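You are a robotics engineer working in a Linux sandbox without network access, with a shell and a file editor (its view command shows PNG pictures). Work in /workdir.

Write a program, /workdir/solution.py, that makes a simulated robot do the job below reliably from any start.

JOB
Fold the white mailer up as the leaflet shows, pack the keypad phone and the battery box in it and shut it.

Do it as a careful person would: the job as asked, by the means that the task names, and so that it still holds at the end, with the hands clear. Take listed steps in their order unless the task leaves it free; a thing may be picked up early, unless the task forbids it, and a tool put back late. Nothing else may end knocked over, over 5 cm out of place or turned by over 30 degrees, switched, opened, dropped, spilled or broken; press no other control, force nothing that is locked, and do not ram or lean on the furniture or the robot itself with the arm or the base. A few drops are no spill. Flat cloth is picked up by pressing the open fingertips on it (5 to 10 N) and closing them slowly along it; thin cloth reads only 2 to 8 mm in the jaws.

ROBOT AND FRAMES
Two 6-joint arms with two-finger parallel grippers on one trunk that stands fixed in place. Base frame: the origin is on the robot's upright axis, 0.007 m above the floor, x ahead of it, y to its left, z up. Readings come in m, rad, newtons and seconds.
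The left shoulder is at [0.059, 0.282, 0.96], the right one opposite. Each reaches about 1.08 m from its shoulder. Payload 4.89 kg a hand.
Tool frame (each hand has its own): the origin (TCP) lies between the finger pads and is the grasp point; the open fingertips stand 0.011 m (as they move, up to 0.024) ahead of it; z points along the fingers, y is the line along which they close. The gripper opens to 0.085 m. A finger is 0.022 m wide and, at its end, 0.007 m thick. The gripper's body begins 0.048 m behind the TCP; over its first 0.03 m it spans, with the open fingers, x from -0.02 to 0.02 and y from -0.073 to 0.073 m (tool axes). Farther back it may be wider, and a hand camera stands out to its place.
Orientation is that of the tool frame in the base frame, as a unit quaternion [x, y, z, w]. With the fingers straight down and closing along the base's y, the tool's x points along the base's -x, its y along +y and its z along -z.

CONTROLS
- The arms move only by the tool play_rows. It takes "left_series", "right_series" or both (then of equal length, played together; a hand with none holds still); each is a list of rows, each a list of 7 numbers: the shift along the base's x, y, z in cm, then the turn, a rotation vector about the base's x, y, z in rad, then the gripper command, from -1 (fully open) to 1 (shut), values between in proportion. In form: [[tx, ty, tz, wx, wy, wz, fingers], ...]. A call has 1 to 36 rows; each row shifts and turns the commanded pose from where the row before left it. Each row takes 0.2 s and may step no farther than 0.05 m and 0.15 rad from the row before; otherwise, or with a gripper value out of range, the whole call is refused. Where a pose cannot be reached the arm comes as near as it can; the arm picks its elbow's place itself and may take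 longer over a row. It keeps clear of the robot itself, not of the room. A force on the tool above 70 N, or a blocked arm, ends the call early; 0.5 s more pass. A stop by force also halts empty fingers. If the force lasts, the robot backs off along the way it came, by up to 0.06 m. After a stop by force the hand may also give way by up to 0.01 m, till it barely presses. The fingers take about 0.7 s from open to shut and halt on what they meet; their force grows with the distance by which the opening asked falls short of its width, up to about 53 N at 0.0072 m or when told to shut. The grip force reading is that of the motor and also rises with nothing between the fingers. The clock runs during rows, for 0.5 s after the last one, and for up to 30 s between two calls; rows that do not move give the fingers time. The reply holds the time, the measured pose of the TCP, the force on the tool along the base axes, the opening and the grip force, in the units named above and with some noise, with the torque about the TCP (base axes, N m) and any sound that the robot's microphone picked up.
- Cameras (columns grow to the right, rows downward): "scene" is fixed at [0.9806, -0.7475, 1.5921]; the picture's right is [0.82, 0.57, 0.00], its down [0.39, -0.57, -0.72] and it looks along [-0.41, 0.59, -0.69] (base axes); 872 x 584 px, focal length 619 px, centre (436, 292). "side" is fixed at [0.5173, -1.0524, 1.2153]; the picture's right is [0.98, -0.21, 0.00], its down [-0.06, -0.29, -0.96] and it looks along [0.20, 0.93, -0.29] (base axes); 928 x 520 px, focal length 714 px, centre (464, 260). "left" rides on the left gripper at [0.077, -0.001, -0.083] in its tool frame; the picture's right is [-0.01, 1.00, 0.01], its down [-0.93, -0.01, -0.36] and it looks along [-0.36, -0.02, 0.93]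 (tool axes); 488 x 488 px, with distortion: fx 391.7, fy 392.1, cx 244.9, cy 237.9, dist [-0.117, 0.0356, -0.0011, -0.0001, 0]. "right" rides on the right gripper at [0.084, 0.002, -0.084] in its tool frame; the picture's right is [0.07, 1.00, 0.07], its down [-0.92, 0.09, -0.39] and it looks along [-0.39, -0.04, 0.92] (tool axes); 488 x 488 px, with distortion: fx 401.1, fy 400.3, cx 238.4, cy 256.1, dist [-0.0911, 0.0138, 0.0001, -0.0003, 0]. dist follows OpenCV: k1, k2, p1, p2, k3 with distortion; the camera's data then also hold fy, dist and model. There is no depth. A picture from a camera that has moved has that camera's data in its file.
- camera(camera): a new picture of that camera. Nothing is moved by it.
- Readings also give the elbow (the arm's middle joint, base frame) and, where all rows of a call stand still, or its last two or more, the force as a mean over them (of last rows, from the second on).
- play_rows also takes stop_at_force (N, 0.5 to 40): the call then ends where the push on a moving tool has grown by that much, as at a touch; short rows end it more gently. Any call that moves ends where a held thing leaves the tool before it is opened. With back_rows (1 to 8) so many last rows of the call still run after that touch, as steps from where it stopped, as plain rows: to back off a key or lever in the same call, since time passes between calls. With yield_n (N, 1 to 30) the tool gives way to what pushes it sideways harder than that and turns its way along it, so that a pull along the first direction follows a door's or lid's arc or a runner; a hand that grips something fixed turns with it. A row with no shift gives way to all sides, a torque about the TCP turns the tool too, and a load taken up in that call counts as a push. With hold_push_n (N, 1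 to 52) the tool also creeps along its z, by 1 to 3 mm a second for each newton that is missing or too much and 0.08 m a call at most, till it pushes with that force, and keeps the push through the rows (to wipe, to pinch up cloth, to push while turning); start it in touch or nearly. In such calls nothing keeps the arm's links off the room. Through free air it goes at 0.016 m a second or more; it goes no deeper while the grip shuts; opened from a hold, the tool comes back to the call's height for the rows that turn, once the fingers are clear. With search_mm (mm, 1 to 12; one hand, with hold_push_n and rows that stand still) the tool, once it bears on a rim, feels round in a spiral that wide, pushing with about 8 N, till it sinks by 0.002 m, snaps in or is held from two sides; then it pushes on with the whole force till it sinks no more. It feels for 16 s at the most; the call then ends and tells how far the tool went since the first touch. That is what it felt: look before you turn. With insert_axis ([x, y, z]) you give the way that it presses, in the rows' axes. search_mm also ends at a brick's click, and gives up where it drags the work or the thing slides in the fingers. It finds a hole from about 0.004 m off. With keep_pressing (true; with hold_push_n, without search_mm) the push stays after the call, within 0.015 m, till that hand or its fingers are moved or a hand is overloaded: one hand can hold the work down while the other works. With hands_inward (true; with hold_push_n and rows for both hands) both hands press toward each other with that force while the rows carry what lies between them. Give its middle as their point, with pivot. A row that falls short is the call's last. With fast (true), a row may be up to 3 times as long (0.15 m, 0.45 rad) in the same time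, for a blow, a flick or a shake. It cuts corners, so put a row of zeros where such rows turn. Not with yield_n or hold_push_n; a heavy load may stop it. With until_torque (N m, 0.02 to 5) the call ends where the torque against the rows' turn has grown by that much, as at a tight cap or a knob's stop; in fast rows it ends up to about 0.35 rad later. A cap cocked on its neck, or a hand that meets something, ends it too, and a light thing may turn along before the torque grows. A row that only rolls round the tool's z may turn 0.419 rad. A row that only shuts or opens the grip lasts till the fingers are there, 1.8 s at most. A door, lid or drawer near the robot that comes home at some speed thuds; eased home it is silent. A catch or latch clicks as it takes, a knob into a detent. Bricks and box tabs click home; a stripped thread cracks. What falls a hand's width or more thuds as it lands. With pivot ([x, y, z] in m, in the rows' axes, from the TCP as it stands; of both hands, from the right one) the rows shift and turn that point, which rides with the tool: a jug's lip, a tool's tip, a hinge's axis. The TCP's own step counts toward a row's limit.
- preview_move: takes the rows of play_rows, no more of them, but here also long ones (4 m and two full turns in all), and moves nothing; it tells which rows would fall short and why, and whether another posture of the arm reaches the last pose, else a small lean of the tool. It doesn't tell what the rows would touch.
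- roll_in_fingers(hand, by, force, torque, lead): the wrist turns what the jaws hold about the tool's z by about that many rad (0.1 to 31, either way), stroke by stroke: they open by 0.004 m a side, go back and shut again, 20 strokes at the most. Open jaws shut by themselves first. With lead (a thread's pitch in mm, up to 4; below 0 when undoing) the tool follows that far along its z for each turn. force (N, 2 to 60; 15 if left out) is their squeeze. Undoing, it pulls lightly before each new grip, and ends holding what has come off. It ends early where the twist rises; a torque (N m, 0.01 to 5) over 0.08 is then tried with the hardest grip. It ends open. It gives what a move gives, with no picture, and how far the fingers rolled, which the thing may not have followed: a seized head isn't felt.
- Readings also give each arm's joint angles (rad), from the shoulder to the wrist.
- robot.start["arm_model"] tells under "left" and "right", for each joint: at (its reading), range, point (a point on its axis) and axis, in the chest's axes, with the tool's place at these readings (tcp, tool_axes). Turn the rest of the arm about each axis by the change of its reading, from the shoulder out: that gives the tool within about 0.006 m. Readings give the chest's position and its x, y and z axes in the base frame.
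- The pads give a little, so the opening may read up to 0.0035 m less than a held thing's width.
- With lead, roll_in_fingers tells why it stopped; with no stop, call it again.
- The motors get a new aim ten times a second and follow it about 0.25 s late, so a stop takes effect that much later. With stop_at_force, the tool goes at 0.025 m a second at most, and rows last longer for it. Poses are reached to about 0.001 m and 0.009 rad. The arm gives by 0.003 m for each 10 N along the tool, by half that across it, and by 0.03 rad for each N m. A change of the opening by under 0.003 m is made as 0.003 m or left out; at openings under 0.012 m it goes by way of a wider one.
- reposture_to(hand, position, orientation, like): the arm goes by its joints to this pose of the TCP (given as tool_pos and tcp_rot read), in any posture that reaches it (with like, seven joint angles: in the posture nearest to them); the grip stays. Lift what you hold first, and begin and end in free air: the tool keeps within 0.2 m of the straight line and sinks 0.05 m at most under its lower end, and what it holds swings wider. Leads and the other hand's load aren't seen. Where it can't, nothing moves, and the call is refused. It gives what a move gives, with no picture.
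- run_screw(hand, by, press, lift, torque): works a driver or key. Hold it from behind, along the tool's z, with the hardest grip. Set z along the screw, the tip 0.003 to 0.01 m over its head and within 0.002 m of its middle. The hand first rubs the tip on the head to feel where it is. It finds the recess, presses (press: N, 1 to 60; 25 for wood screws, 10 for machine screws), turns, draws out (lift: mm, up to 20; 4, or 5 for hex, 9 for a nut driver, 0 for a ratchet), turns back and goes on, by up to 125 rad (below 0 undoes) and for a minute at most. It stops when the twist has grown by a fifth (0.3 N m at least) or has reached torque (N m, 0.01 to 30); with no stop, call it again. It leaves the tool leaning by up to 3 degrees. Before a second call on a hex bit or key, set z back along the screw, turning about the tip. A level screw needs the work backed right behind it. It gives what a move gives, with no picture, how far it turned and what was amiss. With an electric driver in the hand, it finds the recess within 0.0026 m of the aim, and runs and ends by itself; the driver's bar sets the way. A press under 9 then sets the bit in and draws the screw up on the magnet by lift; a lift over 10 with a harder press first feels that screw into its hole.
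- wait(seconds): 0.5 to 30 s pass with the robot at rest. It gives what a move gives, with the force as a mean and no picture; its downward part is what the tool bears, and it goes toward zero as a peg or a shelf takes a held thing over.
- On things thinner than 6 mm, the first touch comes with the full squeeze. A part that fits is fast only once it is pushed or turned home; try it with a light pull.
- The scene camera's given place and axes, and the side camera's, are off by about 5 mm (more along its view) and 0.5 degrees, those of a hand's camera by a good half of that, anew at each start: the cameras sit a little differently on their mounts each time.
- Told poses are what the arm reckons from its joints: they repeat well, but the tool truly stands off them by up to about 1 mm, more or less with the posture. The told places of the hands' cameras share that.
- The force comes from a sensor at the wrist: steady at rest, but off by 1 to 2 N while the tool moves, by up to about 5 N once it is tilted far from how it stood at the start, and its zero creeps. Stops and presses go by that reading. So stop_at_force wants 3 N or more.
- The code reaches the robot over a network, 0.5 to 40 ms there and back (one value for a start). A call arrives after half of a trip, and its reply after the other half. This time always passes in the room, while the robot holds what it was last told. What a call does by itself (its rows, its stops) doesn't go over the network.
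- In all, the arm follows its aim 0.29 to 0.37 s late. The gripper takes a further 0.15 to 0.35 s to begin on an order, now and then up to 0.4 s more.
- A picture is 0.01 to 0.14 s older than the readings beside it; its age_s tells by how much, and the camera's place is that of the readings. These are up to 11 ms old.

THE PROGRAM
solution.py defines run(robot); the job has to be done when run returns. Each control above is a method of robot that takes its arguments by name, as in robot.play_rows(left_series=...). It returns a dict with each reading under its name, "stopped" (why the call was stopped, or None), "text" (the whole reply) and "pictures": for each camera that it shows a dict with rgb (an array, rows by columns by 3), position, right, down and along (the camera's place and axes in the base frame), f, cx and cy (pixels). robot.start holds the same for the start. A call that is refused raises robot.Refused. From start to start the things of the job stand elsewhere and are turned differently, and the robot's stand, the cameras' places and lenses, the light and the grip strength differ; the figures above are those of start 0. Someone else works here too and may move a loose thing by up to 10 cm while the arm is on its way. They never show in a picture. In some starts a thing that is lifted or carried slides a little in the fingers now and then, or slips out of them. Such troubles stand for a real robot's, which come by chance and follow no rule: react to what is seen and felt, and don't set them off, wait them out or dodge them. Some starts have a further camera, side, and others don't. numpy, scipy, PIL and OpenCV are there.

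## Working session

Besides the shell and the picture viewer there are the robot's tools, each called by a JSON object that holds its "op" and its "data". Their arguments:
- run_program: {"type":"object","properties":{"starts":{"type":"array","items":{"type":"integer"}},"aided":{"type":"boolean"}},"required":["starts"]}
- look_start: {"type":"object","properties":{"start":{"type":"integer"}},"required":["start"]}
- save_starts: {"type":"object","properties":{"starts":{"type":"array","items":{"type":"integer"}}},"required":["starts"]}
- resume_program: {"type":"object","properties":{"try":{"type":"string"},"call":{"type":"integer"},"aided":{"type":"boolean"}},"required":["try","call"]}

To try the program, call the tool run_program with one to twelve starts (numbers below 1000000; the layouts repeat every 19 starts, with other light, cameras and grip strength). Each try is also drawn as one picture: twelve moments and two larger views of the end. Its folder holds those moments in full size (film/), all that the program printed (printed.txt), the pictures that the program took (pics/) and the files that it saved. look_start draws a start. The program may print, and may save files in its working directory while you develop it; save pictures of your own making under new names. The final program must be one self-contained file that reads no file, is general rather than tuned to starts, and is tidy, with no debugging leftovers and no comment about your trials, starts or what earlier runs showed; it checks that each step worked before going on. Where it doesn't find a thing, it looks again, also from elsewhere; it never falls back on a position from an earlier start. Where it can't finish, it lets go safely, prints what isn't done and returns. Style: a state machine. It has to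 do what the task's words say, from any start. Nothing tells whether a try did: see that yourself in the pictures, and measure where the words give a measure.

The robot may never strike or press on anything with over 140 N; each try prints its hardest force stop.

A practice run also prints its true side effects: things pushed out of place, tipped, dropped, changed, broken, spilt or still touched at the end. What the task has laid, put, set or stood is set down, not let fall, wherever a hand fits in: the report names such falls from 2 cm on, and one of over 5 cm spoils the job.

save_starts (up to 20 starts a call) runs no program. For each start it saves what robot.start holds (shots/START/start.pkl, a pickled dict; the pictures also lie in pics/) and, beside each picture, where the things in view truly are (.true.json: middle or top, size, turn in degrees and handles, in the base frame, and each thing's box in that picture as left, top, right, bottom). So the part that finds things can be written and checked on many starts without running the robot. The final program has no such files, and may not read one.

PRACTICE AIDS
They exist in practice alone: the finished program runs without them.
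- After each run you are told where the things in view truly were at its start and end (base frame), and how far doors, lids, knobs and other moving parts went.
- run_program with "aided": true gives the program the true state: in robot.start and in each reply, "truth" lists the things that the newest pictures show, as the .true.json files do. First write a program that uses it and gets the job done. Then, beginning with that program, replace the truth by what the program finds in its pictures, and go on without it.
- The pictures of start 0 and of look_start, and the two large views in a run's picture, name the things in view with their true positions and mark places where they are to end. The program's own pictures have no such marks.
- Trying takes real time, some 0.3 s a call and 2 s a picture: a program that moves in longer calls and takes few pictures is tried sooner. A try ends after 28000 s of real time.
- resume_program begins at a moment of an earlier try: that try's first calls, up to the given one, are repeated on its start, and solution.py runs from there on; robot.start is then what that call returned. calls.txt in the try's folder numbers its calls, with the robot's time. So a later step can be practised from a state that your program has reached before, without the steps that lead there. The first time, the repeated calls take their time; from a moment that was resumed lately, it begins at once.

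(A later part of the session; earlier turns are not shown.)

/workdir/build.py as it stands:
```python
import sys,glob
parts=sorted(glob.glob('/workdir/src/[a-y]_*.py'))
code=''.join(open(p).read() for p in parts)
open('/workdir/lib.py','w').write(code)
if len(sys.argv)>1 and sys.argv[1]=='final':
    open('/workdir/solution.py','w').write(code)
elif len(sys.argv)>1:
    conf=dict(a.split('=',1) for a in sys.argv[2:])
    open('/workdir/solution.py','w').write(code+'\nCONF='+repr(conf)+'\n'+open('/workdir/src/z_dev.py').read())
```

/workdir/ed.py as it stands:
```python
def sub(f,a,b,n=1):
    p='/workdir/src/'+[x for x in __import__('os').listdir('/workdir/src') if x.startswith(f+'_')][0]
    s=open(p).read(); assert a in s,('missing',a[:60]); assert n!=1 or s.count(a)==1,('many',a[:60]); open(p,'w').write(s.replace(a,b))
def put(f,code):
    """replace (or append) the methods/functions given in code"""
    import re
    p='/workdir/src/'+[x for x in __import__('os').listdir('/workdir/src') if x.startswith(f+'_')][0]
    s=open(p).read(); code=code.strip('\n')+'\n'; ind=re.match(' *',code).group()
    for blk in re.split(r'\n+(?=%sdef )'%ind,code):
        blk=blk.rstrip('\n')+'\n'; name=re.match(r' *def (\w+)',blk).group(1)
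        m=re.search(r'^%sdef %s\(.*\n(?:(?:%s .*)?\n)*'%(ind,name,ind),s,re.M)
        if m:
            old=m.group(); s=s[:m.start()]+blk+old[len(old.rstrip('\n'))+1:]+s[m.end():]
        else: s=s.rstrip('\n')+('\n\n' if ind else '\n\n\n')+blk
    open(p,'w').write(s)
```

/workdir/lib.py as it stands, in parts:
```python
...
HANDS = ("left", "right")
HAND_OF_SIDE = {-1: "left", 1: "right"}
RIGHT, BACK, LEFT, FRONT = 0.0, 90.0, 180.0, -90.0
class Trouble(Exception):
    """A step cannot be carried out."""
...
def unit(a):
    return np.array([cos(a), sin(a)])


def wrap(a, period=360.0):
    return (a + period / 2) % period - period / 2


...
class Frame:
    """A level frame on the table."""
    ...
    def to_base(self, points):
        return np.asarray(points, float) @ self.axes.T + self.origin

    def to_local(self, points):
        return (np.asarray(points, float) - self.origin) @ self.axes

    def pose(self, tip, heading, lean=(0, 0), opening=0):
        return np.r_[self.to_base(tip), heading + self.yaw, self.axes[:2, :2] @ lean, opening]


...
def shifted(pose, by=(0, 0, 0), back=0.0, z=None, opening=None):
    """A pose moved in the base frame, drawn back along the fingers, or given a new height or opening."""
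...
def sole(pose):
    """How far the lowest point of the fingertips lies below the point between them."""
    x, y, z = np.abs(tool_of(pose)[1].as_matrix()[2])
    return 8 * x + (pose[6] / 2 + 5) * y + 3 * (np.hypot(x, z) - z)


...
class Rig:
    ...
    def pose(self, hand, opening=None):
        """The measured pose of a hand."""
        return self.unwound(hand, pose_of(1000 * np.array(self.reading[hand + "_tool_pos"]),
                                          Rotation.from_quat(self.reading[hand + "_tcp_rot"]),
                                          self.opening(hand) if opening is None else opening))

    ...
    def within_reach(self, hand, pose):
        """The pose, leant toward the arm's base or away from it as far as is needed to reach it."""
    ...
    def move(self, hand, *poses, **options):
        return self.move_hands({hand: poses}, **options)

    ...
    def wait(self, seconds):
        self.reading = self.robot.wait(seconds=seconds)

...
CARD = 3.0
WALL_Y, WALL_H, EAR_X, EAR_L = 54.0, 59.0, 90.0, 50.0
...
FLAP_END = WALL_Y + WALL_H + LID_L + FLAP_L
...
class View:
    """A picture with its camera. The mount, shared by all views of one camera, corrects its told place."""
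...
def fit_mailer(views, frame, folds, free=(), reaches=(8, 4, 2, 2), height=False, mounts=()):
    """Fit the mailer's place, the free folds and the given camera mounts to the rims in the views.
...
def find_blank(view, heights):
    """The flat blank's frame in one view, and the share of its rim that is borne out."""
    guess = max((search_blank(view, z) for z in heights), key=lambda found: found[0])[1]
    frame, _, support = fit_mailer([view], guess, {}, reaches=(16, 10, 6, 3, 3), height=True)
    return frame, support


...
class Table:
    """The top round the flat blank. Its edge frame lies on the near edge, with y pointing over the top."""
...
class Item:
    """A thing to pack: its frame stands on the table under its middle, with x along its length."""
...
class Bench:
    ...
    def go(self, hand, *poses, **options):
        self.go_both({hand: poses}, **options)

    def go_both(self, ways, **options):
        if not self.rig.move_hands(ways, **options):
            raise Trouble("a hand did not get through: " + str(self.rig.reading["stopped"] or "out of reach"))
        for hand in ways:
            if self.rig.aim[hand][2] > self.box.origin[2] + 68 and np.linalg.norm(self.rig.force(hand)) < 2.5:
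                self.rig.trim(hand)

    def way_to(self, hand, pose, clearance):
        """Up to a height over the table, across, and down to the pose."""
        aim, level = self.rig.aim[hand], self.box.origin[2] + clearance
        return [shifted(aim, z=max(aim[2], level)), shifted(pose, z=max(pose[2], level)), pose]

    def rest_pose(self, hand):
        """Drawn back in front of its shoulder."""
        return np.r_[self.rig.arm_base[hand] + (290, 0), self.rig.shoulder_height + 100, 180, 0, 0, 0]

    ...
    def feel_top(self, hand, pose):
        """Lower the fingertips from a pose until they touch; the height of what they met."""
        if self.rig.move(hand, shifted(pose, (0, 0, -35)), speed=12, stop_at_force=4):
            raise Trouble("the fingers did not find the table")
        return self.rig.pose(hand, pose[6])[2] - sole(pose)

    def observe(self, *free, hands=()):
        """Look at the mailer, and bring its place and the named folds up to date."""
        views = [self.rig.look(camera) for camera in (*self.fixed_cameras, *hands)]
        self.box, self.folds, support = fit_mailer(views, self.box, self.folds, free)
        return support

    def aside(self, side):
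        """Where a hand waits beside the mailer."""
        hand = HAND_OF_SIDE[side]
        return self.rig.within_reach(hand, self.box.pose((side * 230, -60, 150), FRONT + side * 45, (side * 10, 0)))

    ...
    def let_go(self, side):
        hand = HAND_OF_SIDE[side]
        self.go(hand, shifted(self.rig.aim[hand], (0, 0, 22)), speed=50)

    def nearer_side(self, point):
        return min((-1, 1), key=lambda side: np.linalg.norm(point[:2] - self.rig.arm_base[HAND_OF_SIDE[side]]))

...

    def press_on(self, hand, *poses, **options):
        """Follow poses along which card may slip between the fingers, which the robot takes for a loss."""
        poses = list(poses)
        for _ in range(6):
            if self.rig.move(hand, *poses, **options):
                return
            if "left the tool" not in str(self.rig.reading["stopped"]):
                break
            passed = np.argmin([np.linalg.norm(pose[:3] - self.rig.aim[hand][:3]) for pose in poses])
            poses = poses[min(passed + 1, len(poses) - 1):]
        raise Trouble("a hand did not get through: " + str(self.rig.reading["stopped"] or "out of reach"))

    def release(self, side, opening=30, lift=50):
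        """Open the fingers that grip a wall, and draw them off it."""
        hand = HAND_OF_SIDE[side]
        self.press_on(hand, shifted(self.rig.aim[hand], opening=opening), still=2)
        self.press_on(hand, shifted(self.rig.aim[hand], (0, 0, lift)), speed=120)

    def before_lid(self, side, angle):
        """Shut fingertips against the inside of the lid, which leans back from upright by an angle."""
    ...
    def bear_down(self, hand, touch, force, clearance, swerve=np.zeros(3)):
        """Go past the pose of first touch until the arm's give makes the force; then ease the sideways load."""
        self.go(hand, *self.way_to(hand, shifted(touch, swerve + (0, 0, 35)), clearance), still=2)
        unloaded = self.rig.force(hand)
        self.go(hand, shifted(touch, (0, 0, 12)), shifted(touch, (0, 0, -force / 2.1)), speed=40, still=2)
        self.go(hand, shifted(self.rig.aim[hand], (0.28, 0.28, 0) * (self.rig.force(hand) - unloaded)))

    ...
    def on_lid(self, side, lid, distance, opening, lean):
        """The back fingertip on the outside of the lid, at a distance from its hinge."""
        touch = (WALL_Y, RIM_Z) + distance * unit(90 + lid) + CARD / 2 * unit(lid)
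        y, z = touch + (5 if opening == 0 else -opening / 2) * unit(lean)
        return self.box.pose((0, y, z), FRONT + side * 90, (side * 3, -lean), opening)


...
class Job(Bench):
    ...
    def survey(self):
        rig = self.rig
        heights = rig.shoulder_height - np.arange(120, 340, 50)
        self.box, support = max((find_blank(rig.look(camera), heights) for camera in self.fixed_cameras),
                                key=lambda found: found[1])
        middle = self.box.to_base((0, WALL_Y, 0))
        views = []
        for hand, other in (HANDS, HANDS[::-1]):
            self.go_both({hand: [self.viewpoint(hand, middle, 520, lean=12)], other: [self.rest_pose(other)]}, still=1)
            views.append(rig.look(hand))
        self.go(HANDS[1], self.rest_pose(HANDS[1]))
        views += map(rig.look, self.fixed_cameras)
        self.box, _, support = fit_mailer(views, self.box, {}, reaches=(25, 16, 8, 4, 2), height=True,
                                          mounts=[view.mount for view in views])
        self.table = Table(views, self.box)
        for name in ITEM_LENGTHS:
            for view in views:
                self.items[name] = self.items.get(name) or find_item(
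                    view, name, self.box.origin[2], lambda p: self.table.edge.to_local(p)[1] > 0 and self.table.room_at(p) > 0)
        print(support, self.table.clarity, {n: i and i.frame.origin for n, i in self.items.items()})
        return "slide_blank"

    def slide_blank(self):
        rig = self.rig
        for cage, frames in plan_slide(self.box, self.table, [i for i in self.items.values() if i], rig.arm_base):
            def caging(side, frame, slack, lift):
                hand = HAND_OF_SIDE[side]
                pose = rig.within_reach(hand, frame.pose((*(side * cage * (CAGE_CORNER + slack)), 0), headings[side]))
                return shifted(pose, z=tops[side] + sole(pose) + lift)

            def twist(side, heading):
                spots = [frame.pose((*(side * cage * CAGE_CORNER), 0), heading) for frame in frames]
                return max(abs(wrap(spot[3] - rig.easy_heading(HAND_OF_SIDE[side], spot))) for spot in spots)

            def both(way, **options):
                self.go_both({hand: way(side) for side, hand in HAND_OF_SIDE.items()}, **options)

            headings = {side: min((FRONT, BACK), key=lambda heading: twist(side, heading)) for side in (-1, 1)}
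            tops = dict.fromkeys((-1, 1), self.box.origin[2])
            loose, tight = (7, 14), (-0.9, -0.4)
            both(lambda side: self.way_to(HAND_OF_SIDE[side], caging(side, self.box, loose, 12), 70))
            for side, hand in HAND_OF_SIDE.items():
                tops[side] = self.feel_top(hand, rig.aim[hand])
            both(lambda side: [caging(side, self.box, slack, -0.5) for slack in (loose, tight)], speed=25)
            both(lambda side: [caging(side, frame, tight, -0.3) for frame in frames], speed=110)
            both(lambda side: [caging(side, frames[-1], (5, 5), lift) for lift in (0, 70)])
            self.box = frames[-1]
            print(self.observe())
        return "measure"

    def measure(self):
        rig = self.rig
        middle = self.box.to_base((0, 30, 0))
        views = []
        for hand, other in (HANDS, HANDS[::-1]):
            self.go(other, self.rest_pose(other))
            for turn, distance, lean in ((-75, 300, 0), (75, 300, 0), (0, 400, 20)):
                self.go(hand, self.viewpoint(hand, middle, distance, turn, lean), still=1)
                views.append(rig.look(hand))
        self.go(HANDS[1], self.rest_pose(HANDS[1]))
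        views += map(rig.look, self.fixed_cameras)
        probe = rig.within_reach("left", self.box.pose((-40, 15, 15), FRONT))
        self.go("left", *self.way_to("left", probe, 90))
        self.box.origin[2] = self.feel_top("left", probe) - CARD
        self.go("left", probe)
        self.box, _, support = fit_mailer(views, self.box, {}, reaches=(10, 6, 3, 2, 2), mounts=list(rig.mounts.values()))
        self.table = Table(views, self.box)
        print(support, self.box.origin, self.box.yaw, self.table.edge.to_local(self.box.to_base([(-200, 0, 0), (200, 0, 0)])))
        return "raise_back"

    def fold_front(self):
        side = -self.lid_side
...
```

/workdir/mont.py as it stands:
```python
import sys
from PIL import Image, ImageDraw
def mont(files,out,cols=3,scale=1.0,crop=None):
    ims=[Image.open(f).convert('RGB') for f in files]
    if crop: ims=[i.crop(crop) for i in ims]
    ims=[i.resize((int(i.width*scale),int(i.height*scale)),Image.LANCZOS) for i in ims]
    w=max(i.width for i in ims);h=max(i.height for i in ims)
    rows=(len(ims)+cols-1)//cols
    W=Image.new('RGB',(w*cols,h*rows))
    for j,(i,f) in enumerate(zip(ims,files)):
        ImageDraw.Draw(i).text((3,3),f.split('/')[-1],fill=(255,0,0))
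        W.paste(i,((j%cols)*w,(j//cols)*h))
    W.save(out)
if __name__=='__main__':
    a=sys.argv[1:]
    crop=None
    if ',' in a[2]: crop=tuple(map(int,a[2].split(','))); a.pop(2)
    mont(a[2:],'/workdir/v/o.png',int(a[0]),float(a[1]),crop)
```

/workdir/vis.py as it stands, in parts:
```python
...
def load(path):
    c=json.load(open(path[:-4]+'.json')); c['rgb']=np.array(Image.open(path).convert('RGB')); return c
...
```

```bash
cd /workdir && ./lg
```

```text
/workdir/runs/039_start15 s248_press_lid
begin 16:23:21
== tuck_flap
#234 t481 tuck_flap L(1,82,191) e(1,0,0) F(1,0,1) rF(-1,1,34) box(-1,-1,2 0/0) F=90 B=90 L=-18 T=54 lo=90 ro=90 lt=92 rt=93 li=87 ri=86 lw=94 rw=94
#235 t484 tuck_flap L(0,5,176) e(0,1,1) F(0,0,2) rF(-1,1,34) B=91 L=8 T=64
#236 t486 tuck_flap L(0,36,172) e(0,0,1) F(0,-1,2) w64 rF(-1,1,34) L=4 T=73
#237 t488 press_on L(1,14,160) e(1,1,1) F(1,-1,2) w58 rF(-1,1,34) L=14 T=77
#238 t491 press_on L(0,-5,143) e(0,0,1) F(0,-1,3) w51 rF(0,1,34) L=23 T=86
#239 t493 press_on L(0,-14,126) e(0,0,2) F(1,-1,3) w46 rF(0,1,34) L=32 T=95
#240 t494 press_on L(1,-18,113) e(1,-1,2) F(-1,-3,4) w44 rF(-1,1,34) L=41 T=102
#241 t496 press_on L(1,-17,104) e(0,0,0) F(0,-3,2) w42 rF(-1,-1,6) box(-2,1,2 0/0) L=46 T=111 stopped in row 3 (left hand): the held thing left the tool; the commanded pose is now the measured one
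#242 t497 press_on L(1,-18,101) e(1,-1,1) F(2,-3,4) w43 rF(-1,0,4) L=48 T=111
#243 t498 press_on L(1,-21,91) e(1,-1,2) F(-1,-4,5) w43 rF(-1,1,4) L=56 T=113
#244 t500 press_on L(1,-23,77) e(1,0,1) F(-1,-2,4) w49 box(-1,3,2 0/0) B=91 L=66 T=104
#245 t501 press_on L(0,-36,74) e(0,1,0) F(-1,1,2) w70 rF(-1,-1,4) box(-2,1,2 1/0) F=89 B=91
#246 t502 press_on L(0,-45,65) e(0,0,0) F(2,2,4) w70 rF(-2,0,4) box(-2,-3,2 1/0) L=88 T=92
#247 t504 tuck_flap L(-1,-45,94) e(-1,0,-1) F(0,0,0) w70 rF(-2,0,4)
#248 t507 wait
real 56 16:24:17
```

```bash
cd /workdir && ls runs/039_start15/film | tail -5; python3 - <<'E'
from PIL import Image
im=Image.open('/workdir/runs/039_start15/film.png'); print(im.size)
im.crop((0,600,1280,1000)).save('/workdir/v/o.png')
E
```

```text
07_461s.png
08_486s.png
09_486s.png
10_507s.png
11_507s.png
(1280, 1000)
```

View /workdir/v/o.png

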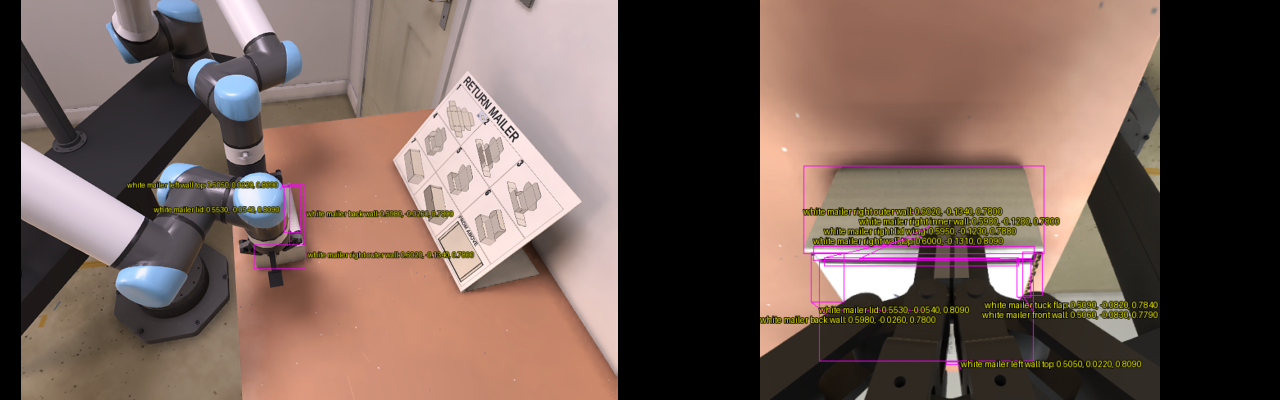

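```bash
cd /workdir
cat > /tmp/e.py <<'E'
from ed import *
put('f','''
    def press_on(self, hand, *poses, **options):
        """Follow poses along which card may slip between the fingers.

        The robot takes that for a loss and stops, which also ends the other hand's press; both are taken up again.
        """
        rig, other, poses = self.rig, OTHER[hand], list(poses)
        press = rig.aim[other]
        for _ in range(6):
            if rig.move(hand, *poses, **options):
                return
            if "left the tool" not in str(rig.reading["stopped"]):
                break
            passed = np.argmin([np.linalg.norm(pose[:3] - rig.aim[hand][:3]) for pose in poses])
            poses = poses[min(passed + 1, len(poses) - 1):]
            if rig.aim[other][2] > press[2] + 5:
                rig.move(other, press, speed=40)
        raise Trouble("a hand did not get through: " + str(rig.reading["stopped"] or "out of reach"))
''')
sub('a','HAND_OF_SIDE = ','OTHER = {"left": "right", "right": "left"}\nHAND_OF_SIDE = ')
put('g','''
    def press_lid(self):
        side = self.side
        hand = HAND_OF_SIDE[side]
        self.let_go(-side)
        self.go(OTHER[hand], self.aside(-side))
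        above = shifted(self.on_lid(side, 90, 92, 0, 0), (0, 0, 25))
        self.go(hand, above, still=3)
        self.go(hand, shifted(above, (0, 0, -27)), speed=30, still=2)
        self.go(hand, shifted(above, (0, 0, -33)), speed=30, still=2)
        self.rig.wait(3)
        self.go(hand, above, self.aside(side))
        self.go_both({hand: [self.rest_pose(hand)] for hand in HANDS})
        self.rig.wait(10)
        print(self.observe("lid"), self.folds["lid"])
        return None
''')
E
PYTHONPATH=. python3 /tmp/e.py && python3 build.py dev load=039_start15:248; cat t_plan.py; ls; ls runs | head -20
```

```text
from lib import *
import pickle,json,time,glob
from PIL import Image
ims=[]
for i in range(19):
    s=pickle.load(open(f'shots/{i}/start.pkl','rb')); t=time.time()
    V={c:View(c,s['pictures'][c],np.zeros(6)) for c in s['pictures']}
    f,sup=find_blank(V['scene'],(660,720,780))
    vs=[V['scene'],V['side']]
    f,_,sup=fit_mailer(vs,f,{},reaches=(25,16,8,4,2),height=True,mounts=[v.mount for v in vs])
    tb=Table(vs,f); e=tb.edge
    items=[next((it for v in vs if (it:=find_item(v,n,f.origin[2],lambda p:e.to_local(p)[1]>0 and tb.room_at(p)>0))),None) for n in ITEM_LENGTHS]
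    items=[x for x in items if x]
    base={'left':np.array([60,420.]),'right':np.array([60,-420.])}
    legs=plan_slide(f,tb,items,base)
    ch=Chart((150,-900),(1250,700),f.origin[2],4.5); c=np.uint8(ch.draw(vs[0])[0]); mk=tb.room_at(ch.points)==0; c[mk]=c[mk]//3
    px=lambda P:np.int32((P[:,:2]-ch.low)/ch.cell)
    msg=''
    if legs:
        for cage,fr in legs:
            for q in fr[::2]:
                for p in px(q.to_base(np.c_[RIM[::4],0*RIM[::4,0]])): c[min(p[1],c.shape[0]-1),min(p[0],c.shape[1]-1)]=(0,200,255)
        g=legs[-1][1][-1]
        for p in px(g.to_base(np.c_[RIM,0*RIM[:,0]])): cv2.circle(c,tuple(map(int,p)),1,(255,0,0),-1)
        W=working_outline()
        msg=f"{[len(fr) for _,fr in legs]} goal {g.origin[:2].astype(int)} clear {min(it.distance(q.to_base(np.c_[RIM,0*RIM[:,0]])).min() for it in items for _,fr in legs for q in fr):.0f} work {min(it.distance(g.to_base(np.c_[W,0*W[:,0]])).min() for it in items):.0f} reach {[int(np.linalg.norm(g.to_base((0,y,0))[:2]-base[h])) for y in(110,275) for h in HANDS]}"
    print(i,f'{sup:.2f} {tb.clarity:.2f} {e.yaw+90:.0f}',len(items),msg,f'{time.time()-t:.1f}s')
    ims.append(np.rot90(c)[:,::-1])
ims.append(ims[0]*0)
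Image.fromarray(np.vstack([np.hstack(ims[k:k+5]) for k in range(0,20,5)])).save('v/o.png')
__pycache__
build.py
dev.py
ed.py
exp.py
geo.py
lay.py
lg
lib.py
mont.py
pics
runs
shots
solution.py
src
start0
t1.py
t2.py
t_blank.py
t_plan.py
t_table.py
v
vis.py
002_start0
003_start2
004_start2
005_start2
006_start2
007_start2
008_start2
009_start2
010_start2
011_start2
012_start2
014_start0
014_start2
015_start2
016_start15
017_start15
018_start15
019_start15
020_start15
021_start15
```

{"op": "resume_program", "data": {"try": "039_start15", "call": 248, "aided": true}}

```text
start 15: the program ran to its end; ended at 535 s after 11 calls; force stops 0; side effects: none; picture: runs/040_start15/film.png
truly, at the start (base frame, m): white mailer middle [0.719, 0.017, 0.75], turned 120.0 degrees; keypad phone middle [0.768, -0.261, 0.757], turned 57.0 degrees; white mailer inside top [0.715, 0.015, 0.751], turned 120.0 degrees; battery box middle [0.491, 0.265, 0.757], turned -75.0 degrees; white mailer right inner wall middle [0.625, 0.18, 0.75], turned to 0.0 degrees (shut 90.0, open 0.0); white mailer right wall top middle [0.641, 0.152, 0.75], turned to 0.0 degrees (shut 90.0, open 0.0); white mailer right outer wall middle [0.658, 0.124, 0.75], turned to -0.0 degrees (shut 90.0, open 0.0); white mailer right front ear middle [0.734, 0.157, 0.75], turned to -0.0 degrees (shut 90.0, open 0.0); white mailer right back ear middle [0.591, 0.075, 0.75], turned to 0.0 degrees (shut 90.0, open 0.0); white mailer tuck flap middle [0.507, -0.104, 0.75], turned to -0.0 degrees (shut 90.0, open 0.0); white mailer left lid wing middle [0.626, -0.155, 0.75], turned to 0.0 degrees (shut 90.0, open 0.0); white mailer lid middle [0.575, -0.065, 0.75], turned to -0.0 degrees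 (shut 90.0, open 0.0); white mailer right lid wing middle [0.523, 0.025, 0.75], turned to 0.0 degrees (shut 90.0, open 0.0); white mailer left back ear middle [0.704, -0.122, 0.75], turned to 0.0 degrees (shut 90.0, open 0.0); white mailer back wall middle [0.646, -0.024, 0.75], turned to -0.0 degrees (shut 90.0, open 0.0); white mailer front wall middle [0.791, 0.058, 0.75], turned to 0.0 degrees (shut 90.0, open 0.0)
truly, at the end (base frame, m): white mailer middle [0.552, -0.055, 0.75], turned -58.0 degrees; keypad phone middle [0.553, -0.056, 0.76], turned -149.0 degrees; battery box middle [0.549, -0.057, 0.778], turned -148.0 degrees
truly, parts that move: white mailer right inner wall turns from 90 (shut) to 0 (open) degrees: 0 at the start, 0 to 86.3 on the way, 86.3 at the end; white mailer right wall top turns from 90 (shut) to 0 (open) degrees: 0 at the start, 0 to 93.1 on the way, 93 at the end; white mailer right outer wall turns from 90 (shut) to 0 (open) degrees: -0 at the start, -0 to 89.8 on the way, 89.5 at the end; white mailer right front ear turns from 90 (shut) to 0 (open) degrees: -0 at the start, -0 to -0 on the way, -0 at the end; white mailer right back ear turns from 90 (shut) to 0 (open) degrees: 0 at the start, 0 to 0 on the way, 0 at the end; white mailer tuck flap turns from 90 (shut) to 0 (open) degrees: -0 at the start, -0 to 112.7 on the way, 88.2 at the end; white mailer left lid wing turns from 90 (shut) to 0 (open) degrees: 0 at the start, 0 to 93.5 on the way, 93.4 at the end; white mailer lid turns from 90 (shut) to 0 (open) degrees: -0 at the start, -17.9 to 91.4 on the way, 91.4 at the end
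```

```bash
cd /workdir && ./lg
```

```text
/workdir/runs/040_start15 s259_None
begin 16:26:17
== press_lid
#249 t508 let_go R(98,-15,81) e(0,0,-1) F(-1,2,1) box(-2,-3,2 1/0) F=89 B=91 L=88 T=91 lo=90 ro=90 lt=92 rt=93 li=87 ri=86 lw=93 rw=94
#250 t511 press_lid R(230,-60,149) e(0,0,-1) F(0,1,0)
#251 t513 press_lid L(-1,-34,86) e(-1,-1,-1) F(0,0,0)
#252 t515 press_lid L(-1,-34,60) e(-1,-1,0) F(0,1,2) L=91 T=89
#253 t516 press_lid L(-1,-34,58) e(-1,-1,4) F(-3,-1,12) L=91 T=88
#254 t520 wait lF(-2,-1,12)
#255 t522 press_lid L(-230,-61,149) e(0,-1,-1) F(0,-1,0)
#256 t525 press_lid L(-514,67,311) e(-1,0,-1) F(1,0,-1) R(208,-364,311) e(0,-1,-1) F(0,0,0)
#257 t535 wait
0.575 85.50817063433031
real 28 16:26:44
```

```bash
cd /workdir; python3 build.py && python3 t_plan.py; nproc; free -g | head -2
```

```text
0 1.00 0.56 43 2 [24] goal [615 -83] clear 22 work 52 reach [766, 757, 820, 920] 1.9s
1 1.00 0.49 38 2  1.7s
2 1.00 0.35 33 2 [16] goal [560 -83] clear 15 work 72 reach [740, 712, 813, 877] 1.5s
3 0.99 0.42 8 1 [20, 27] goal [ 327 -320] clear 41 work 195 reach [816, 393, 885, 557] 1.7s
4 1.00 0.46 59 2 [8] goal [556  67] clear 93 work 134 reach [610, 803, 649, 964] 1.6s
5 0.98 0.37 10 2  1.6s
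6 1.00 0.34 -8 2 [8] goal [404  52] clear 13 work 19 reach [593, 643, 738, 753] 1.5s
7 1.00 0.38 32 2  1.4s
8 1.00 0.50 34 2 [8, 17, 27] goal [ 535 -250] clear 16 work 25 reach [831, 612, 871, 774] 1.6s
9 1.00 0.51 44 2 [11] goal [559 -60] clear 21 work 47 reach [706, 724, 756, 888] 1.6s
10 0.99 0.51 52 2  1.4s
11 1.00 0.57 44 2 [12] goal [589 -27] clear 58 work 53 reach [711, 768, 769, 932] 1.5s
12 1.00 0.44 37 2 [19] goal [ 579 -198] clear 22 work 23 reach [820, 672, 865, 834] 1.5s
13 1.00 0.31 37 2 [8] goal [ 455 -209] clear 23 work 2 reach [742, 557, 771, 721] 1.6s
14 1.00 0.53 33 2 [11] goal [ 537 -351] clear 18 work 48 reach [912, 584, 943, 741] 1.4s
15 1.00 0.45 30 2 [25, 15] goal [493 -94] clear 18 work 23 reach [699, 652, 768, 816] 1.5s
16 1.00 0.52 56 2 [17] goal [597  91] clear 31 work 32 reach [643, 849, 696, 1011] 1.6s
17 0.99 0.46 40 2 [25, 15] goal [ 476 -190] clear 20 work 1 reach [736, 583, 762, 747] 1.5s
18 1.00 0.37 42 2 [12] goal [543 -25] clear 18 work 24 reach [675, 734, 733, 898] 1.5s
2
               total        used        free      shared  buff/cache   available
Mem:               3           0           3           0           0           3
```

View /workdir/v/o.png

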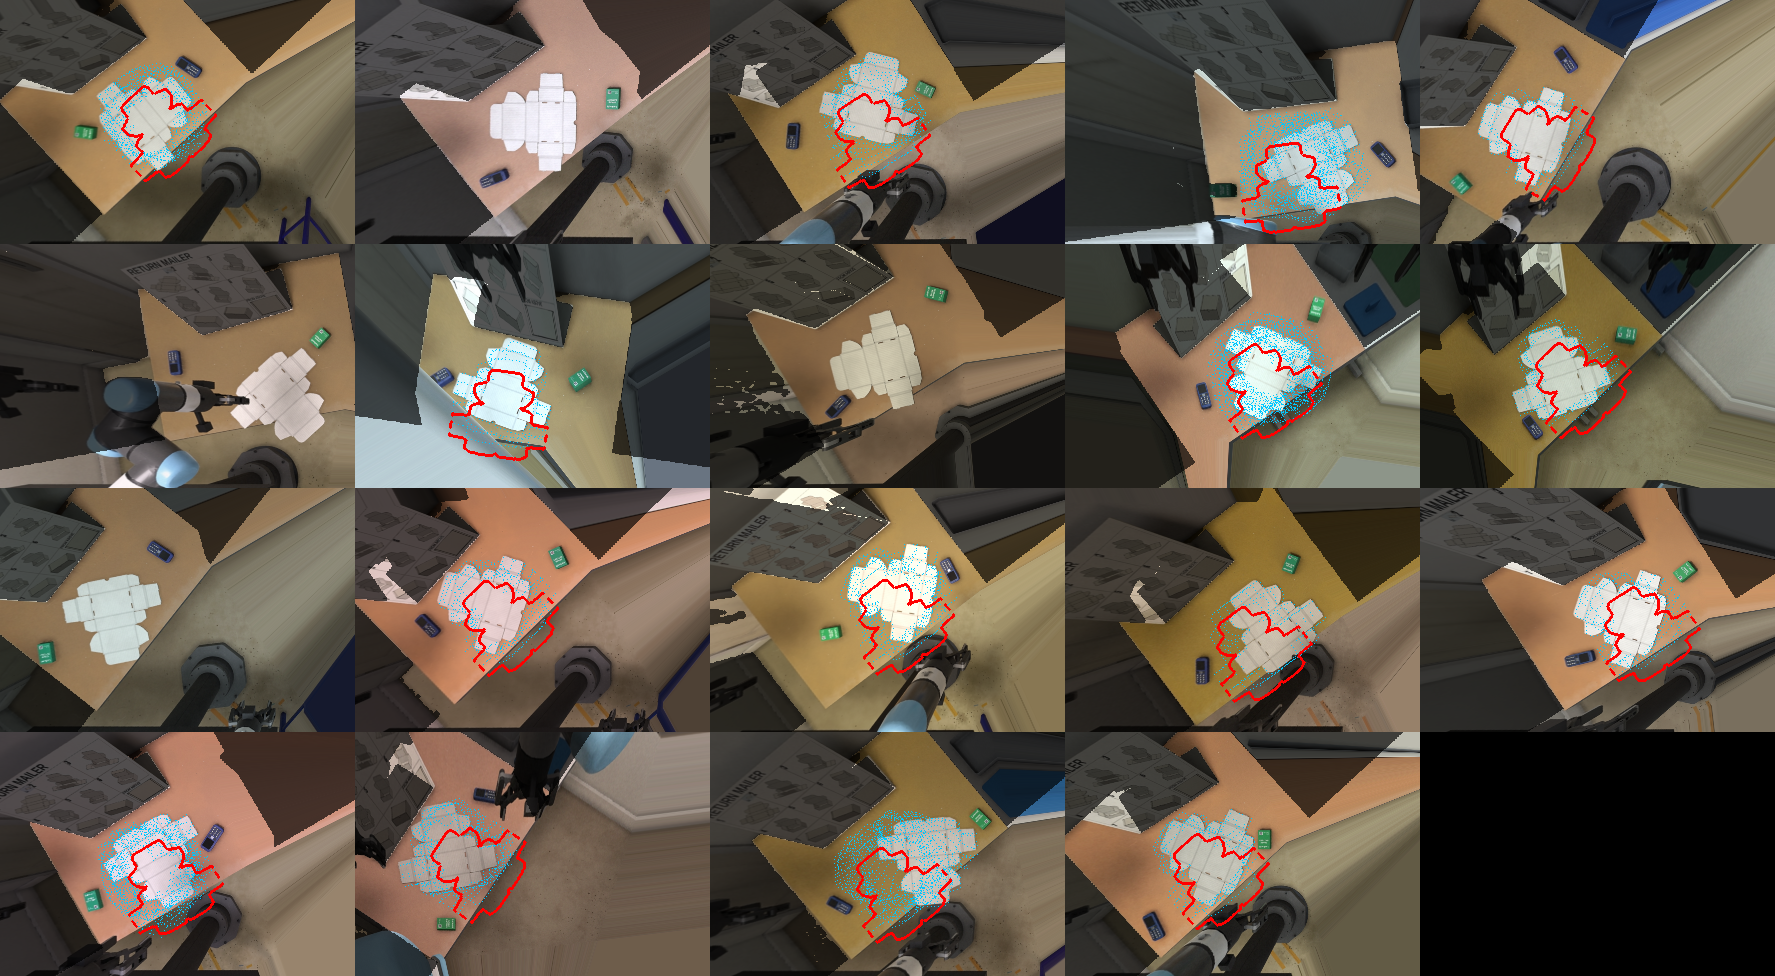

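```bash
cd /workdir && cat > mk_lay.py <<'E'
from lib import *
import pickle,json
out={}
for i in range(19):
    s=pickle.load(open(f'shots/{i}/start.pkl','rb'))
    V={c:View(c,s['pictures'][c],np.zeros(6)) for c in s['pictures']}
    f,sup=find_blank(V['scene'],(660,720,780))
    vs=[V['scene'],V['side']]
    f,_,sup=fit_mailer(vs,f,{},reaches=(25,16,8,4,2),height=True,mounts=[v.mount for v in vs])
    tb=Table(vs,f); T={}
    for c in V: T.update({t['name']:t for t in (lambda j:j if isinstance(j,list) else j['things'])(json.load(open(f'shots/{i}/pics/000_{c}.true.json')))})
    items={k:Item(Frame(*1000*np.array(T[n]['centre'][:2]),f.origin[2],T[n]['yaw']+90),1000*T[n]['size'][1],1000*T[n]['size'][0]) for k,n in(('phone','keypad phone'),('battery box','battery box'))}
    s['pictures']={c:None for c in s['pictures']}
    out[i]=dict(start=s,box=f,table=tb,items=items)
    print(i,f"normal {tb.edge.yaw+90:.0f} dist {-tb.edge.to_local((0,0,0))[1]:.0f} z {f.origin[2]:.0f} chest {s['chest position'][2]} blank {f.origin[:2].round()} depth {tb.edge.to_local(f.origin)[1]:.0f} yaw {wrap(f.yaw-tb.edge.yaw):.0f}")
pickle.dump(out,open('lay.pkl','wb'))
print(s['arm_model']['left'])
E
python3 mk_lay.py; grep -L side shots/*/pics/../start.pkl | head -0; for i in $(seq 0 38); do [ -f shots/$i/pics/000_side.png ] || echo -n "noside$i "; done; python3 mont.py 3 0.7 shots/3/pics/000_scene.png shots/5/pics/000_scene.png shots/6/pics/000_scene.png shots/3/pics/000_side.png shots/5/pics/000_side.png shots/6/pics/000_side.png
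```

```text
0 normal 43 dist 358 z 733 chest 0.9601 blank [677.  84.] depth 194 yaw -94
1 normal 38 dist 248 z 748 chest 0.9601 blank [ 697. -189.] depth 182 yaw 51
2 normal 33 dist 392 z 734 chest 0.9599 blank [734. -20.] depth 216 yaw -47
3 normal 8 dist 244 z 742 chest 0.96 blank [ 553. -409.] depth 246 yaw -165
4 normal 59 dist 311 z 739 chest 0.9598 blank [633. 154.] depth 148 yaw 14
5 normal 10 dist 340 z 724 chest 0.9599 blank [ 596. -536.] depth 149 yaw -148
6 normal -8 dist 357 z 739 chest 0.96 blank [544.  32.] depth 177 yaw -11
7 normal 32 dist 369 z 743 chest 0.96 blank [ 725. -126.] depth 182 yaw 73
8 normal 34 dist 267 z 744 chest 0.9601 blank [ 725. -243.] depth 196 yaw 121
9 normal 44 dist 328 z 738 chest 0.9599 blank [596.  58.] depth 143 yaw -26
10 normal 52 dist 354 z 750 chest 0.96 blank [728. 190.] depth 248 yaw 140
11 normal 44 dist 367 z 744 chest 0.9598 blank [720.  45.] depth 178 yaw 28
12 normal 37 dist 305 z 730 chest 0.9599 blank [ 772. -202.] depth 185 yaw 43
13 normal 37 dist 205 z 744 chest 0.96 blank [ 577. -268.] depth 97 yaw 1
14 normal 33 dist 228 z 733 chest 0.9599 blank [ 655. -276.] depth 175 yaw 39
15 normal 30 dist 343 z 749 chest 0.9602 blank [720.  15.] depth 285 yaw 179
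16 normal 56 dist 372 z 749 chest 0.9601 blank [650. 278.] depth 220 yaw -46
17 normal 40 dist 208 z 749 chest 0.9601 blank [ 741. -282.] depth 179 yaw 146
18 normal 42 dist 349 z 734 chest 0.96 blank [679.  -9.] depth 146 yaw 25
{'at': [0.07121, 0.18256, 0.0, 1.72578, 1.90799, 1.57097, 0.07156], 'range': [[-2.96706, 2.96706], [-1.65806, 1.95477], [0.0, 0.0], [0.03491, 2.86234], [-1.15192, 4.76475], [-2.96706, 2.96706], [-3.05433, 3.05433]], 'point': [[0.06, 0.42, 0.0], [0.0502, 0.2823, 0.0], [0.0502, 0.2823, 0.0], [0.1365, 0.4075, 0.4179], [0.5054, 0.3812, 0.2881], [0.4964, 0.2545, 0.2881], [0.5961, 0.2475, 0.1881]], 'axis': [[0.0, 0.0, -1.0], [0.0711, 0.9975, 0.0], [0.0, 0.0, 0.0], [0.0711, 0.9975, 0.0], [-0.0711, -0.9975, 0.0], [0.9975, -0.0711, -0.0003], [0.0003, -0.0003, 1.0]], 'slides': [False, False, False, False, False, False, False], 'tcp': [0.5961, 0.2475, 0.046], 'tool_axes': [[-1.0, -0.0003, 0.0003], [-0.0003, 1.0, 0.0003], [-0.0003, 0.0003, -1.0]]}
```

View /workdir/v/o.png

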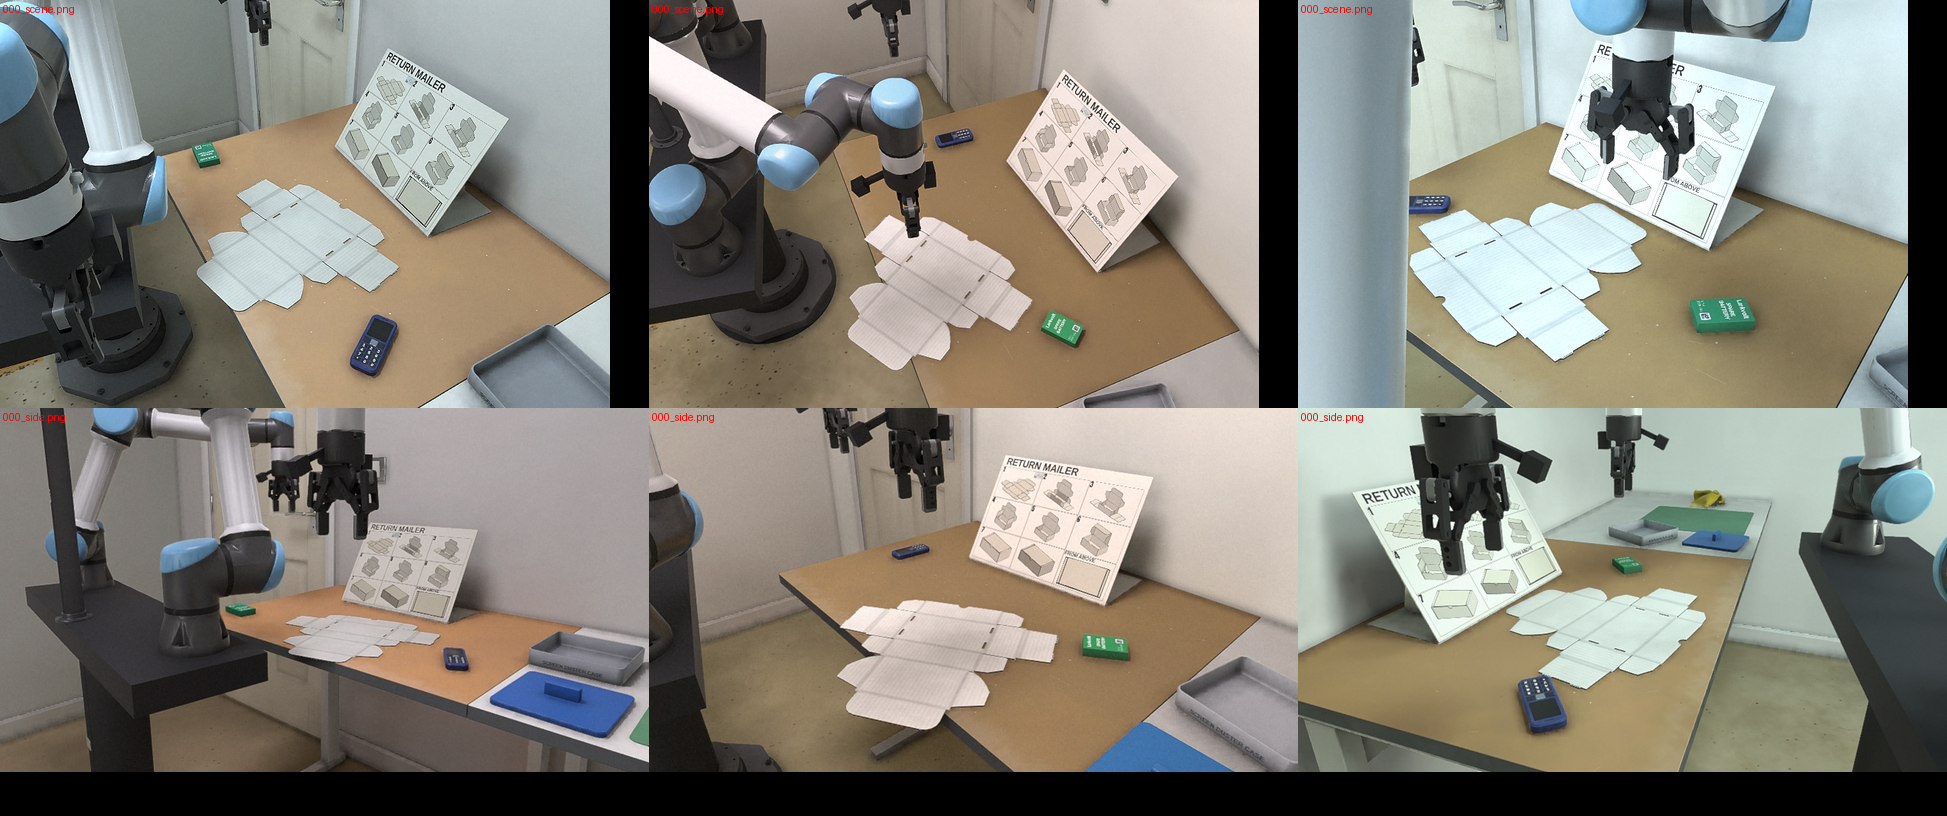

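```bash
cd /workdir && cp -r src src_edge
cat > /tmp/e.py <<'E'
from ed import *
put('f','''
    def hold(self, side, x, y, lean=22, force=30, turn=0, clearance=90):
        """Press the flat card onto the table with one hand's shut fingertips."""
        pose = self.box.pose((side * x, y, CARD), FRONT + side * turn, (side * lean, 0))
        pose = self.rig.within_reach(HAND_OF_SIDE[side], pose)
        self.bear_down(HAND_OF_SIDE[side], shifted(pose, (0, 0, sole(pose))), force, clearance)

    def at_front_edge(self, side, angle, squeeze):
        """The edge of the shut fingertips on the cut edge of the front wall, pushed toward its crease."""
        y, z = (WALL_Y, CARD / 2) + (WALL_H - squeeze) * unit(angle) + CARD / 2 * unit(angle - 90)
        return self.box.pose((side * 34, -y - 5, z), FRONT + side * 90)
''')
put('g','''
    def lift_front(self):
        rig = self.rig
        side = self.lid_side = self.nearer_side(self.box.to_base((0, FLAP_END, 0)))
        hand = HAND_OF_SIDE[side]
        self.hold(-side, -15, 15, lean=25, force=45, turn=70)
        above = shifted(self.at_front_edge(side, 0, -6), (0, 0, 10))
        self.go(hand, *self.way_to(hand, above, 90))
        table = self.feel_top(hand, above)
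        self.go(hand, shifted(above, z=table - 0.3), still=2)
        for squeeze in (0, 2, 4, 5):
            self.go(hand, shifted(self.at_front_edge(side, 0, squeeze), z=table - 0.3), speed=20, still=2)
        for a in (range(3, 13, 3), range(15, 31, 5), range(35, 51, 5), range(55, 76, 5)):
            self.go(hand, *(self.at_front_edge(side, angle, squeeze) for angle in a), speed=30, still=2)
        self.go(hand, shifted(rig.aim[hand], self.box.axes @ (0, -20, 0)), shifted(rig.aim[hand], self.box.axes @ (0, -60, -10)), speed=60)
        self.let_go(-side)
        self.folds["front"] = 35
        print(self.observe("front"), self.folds["front"])
        return "raise_back"
''')
sub('g','''        return "raise_back"

    def fold_front''','''        return "lift_front"

    def fold_front''')
sub('g','''        return "slide_blank"
''','''        return "measure"
''')
E
PYTHONPATH=. python3 /tmp/e.py && python3 build.py dev until=raise_back
```

```text
(no output)
```

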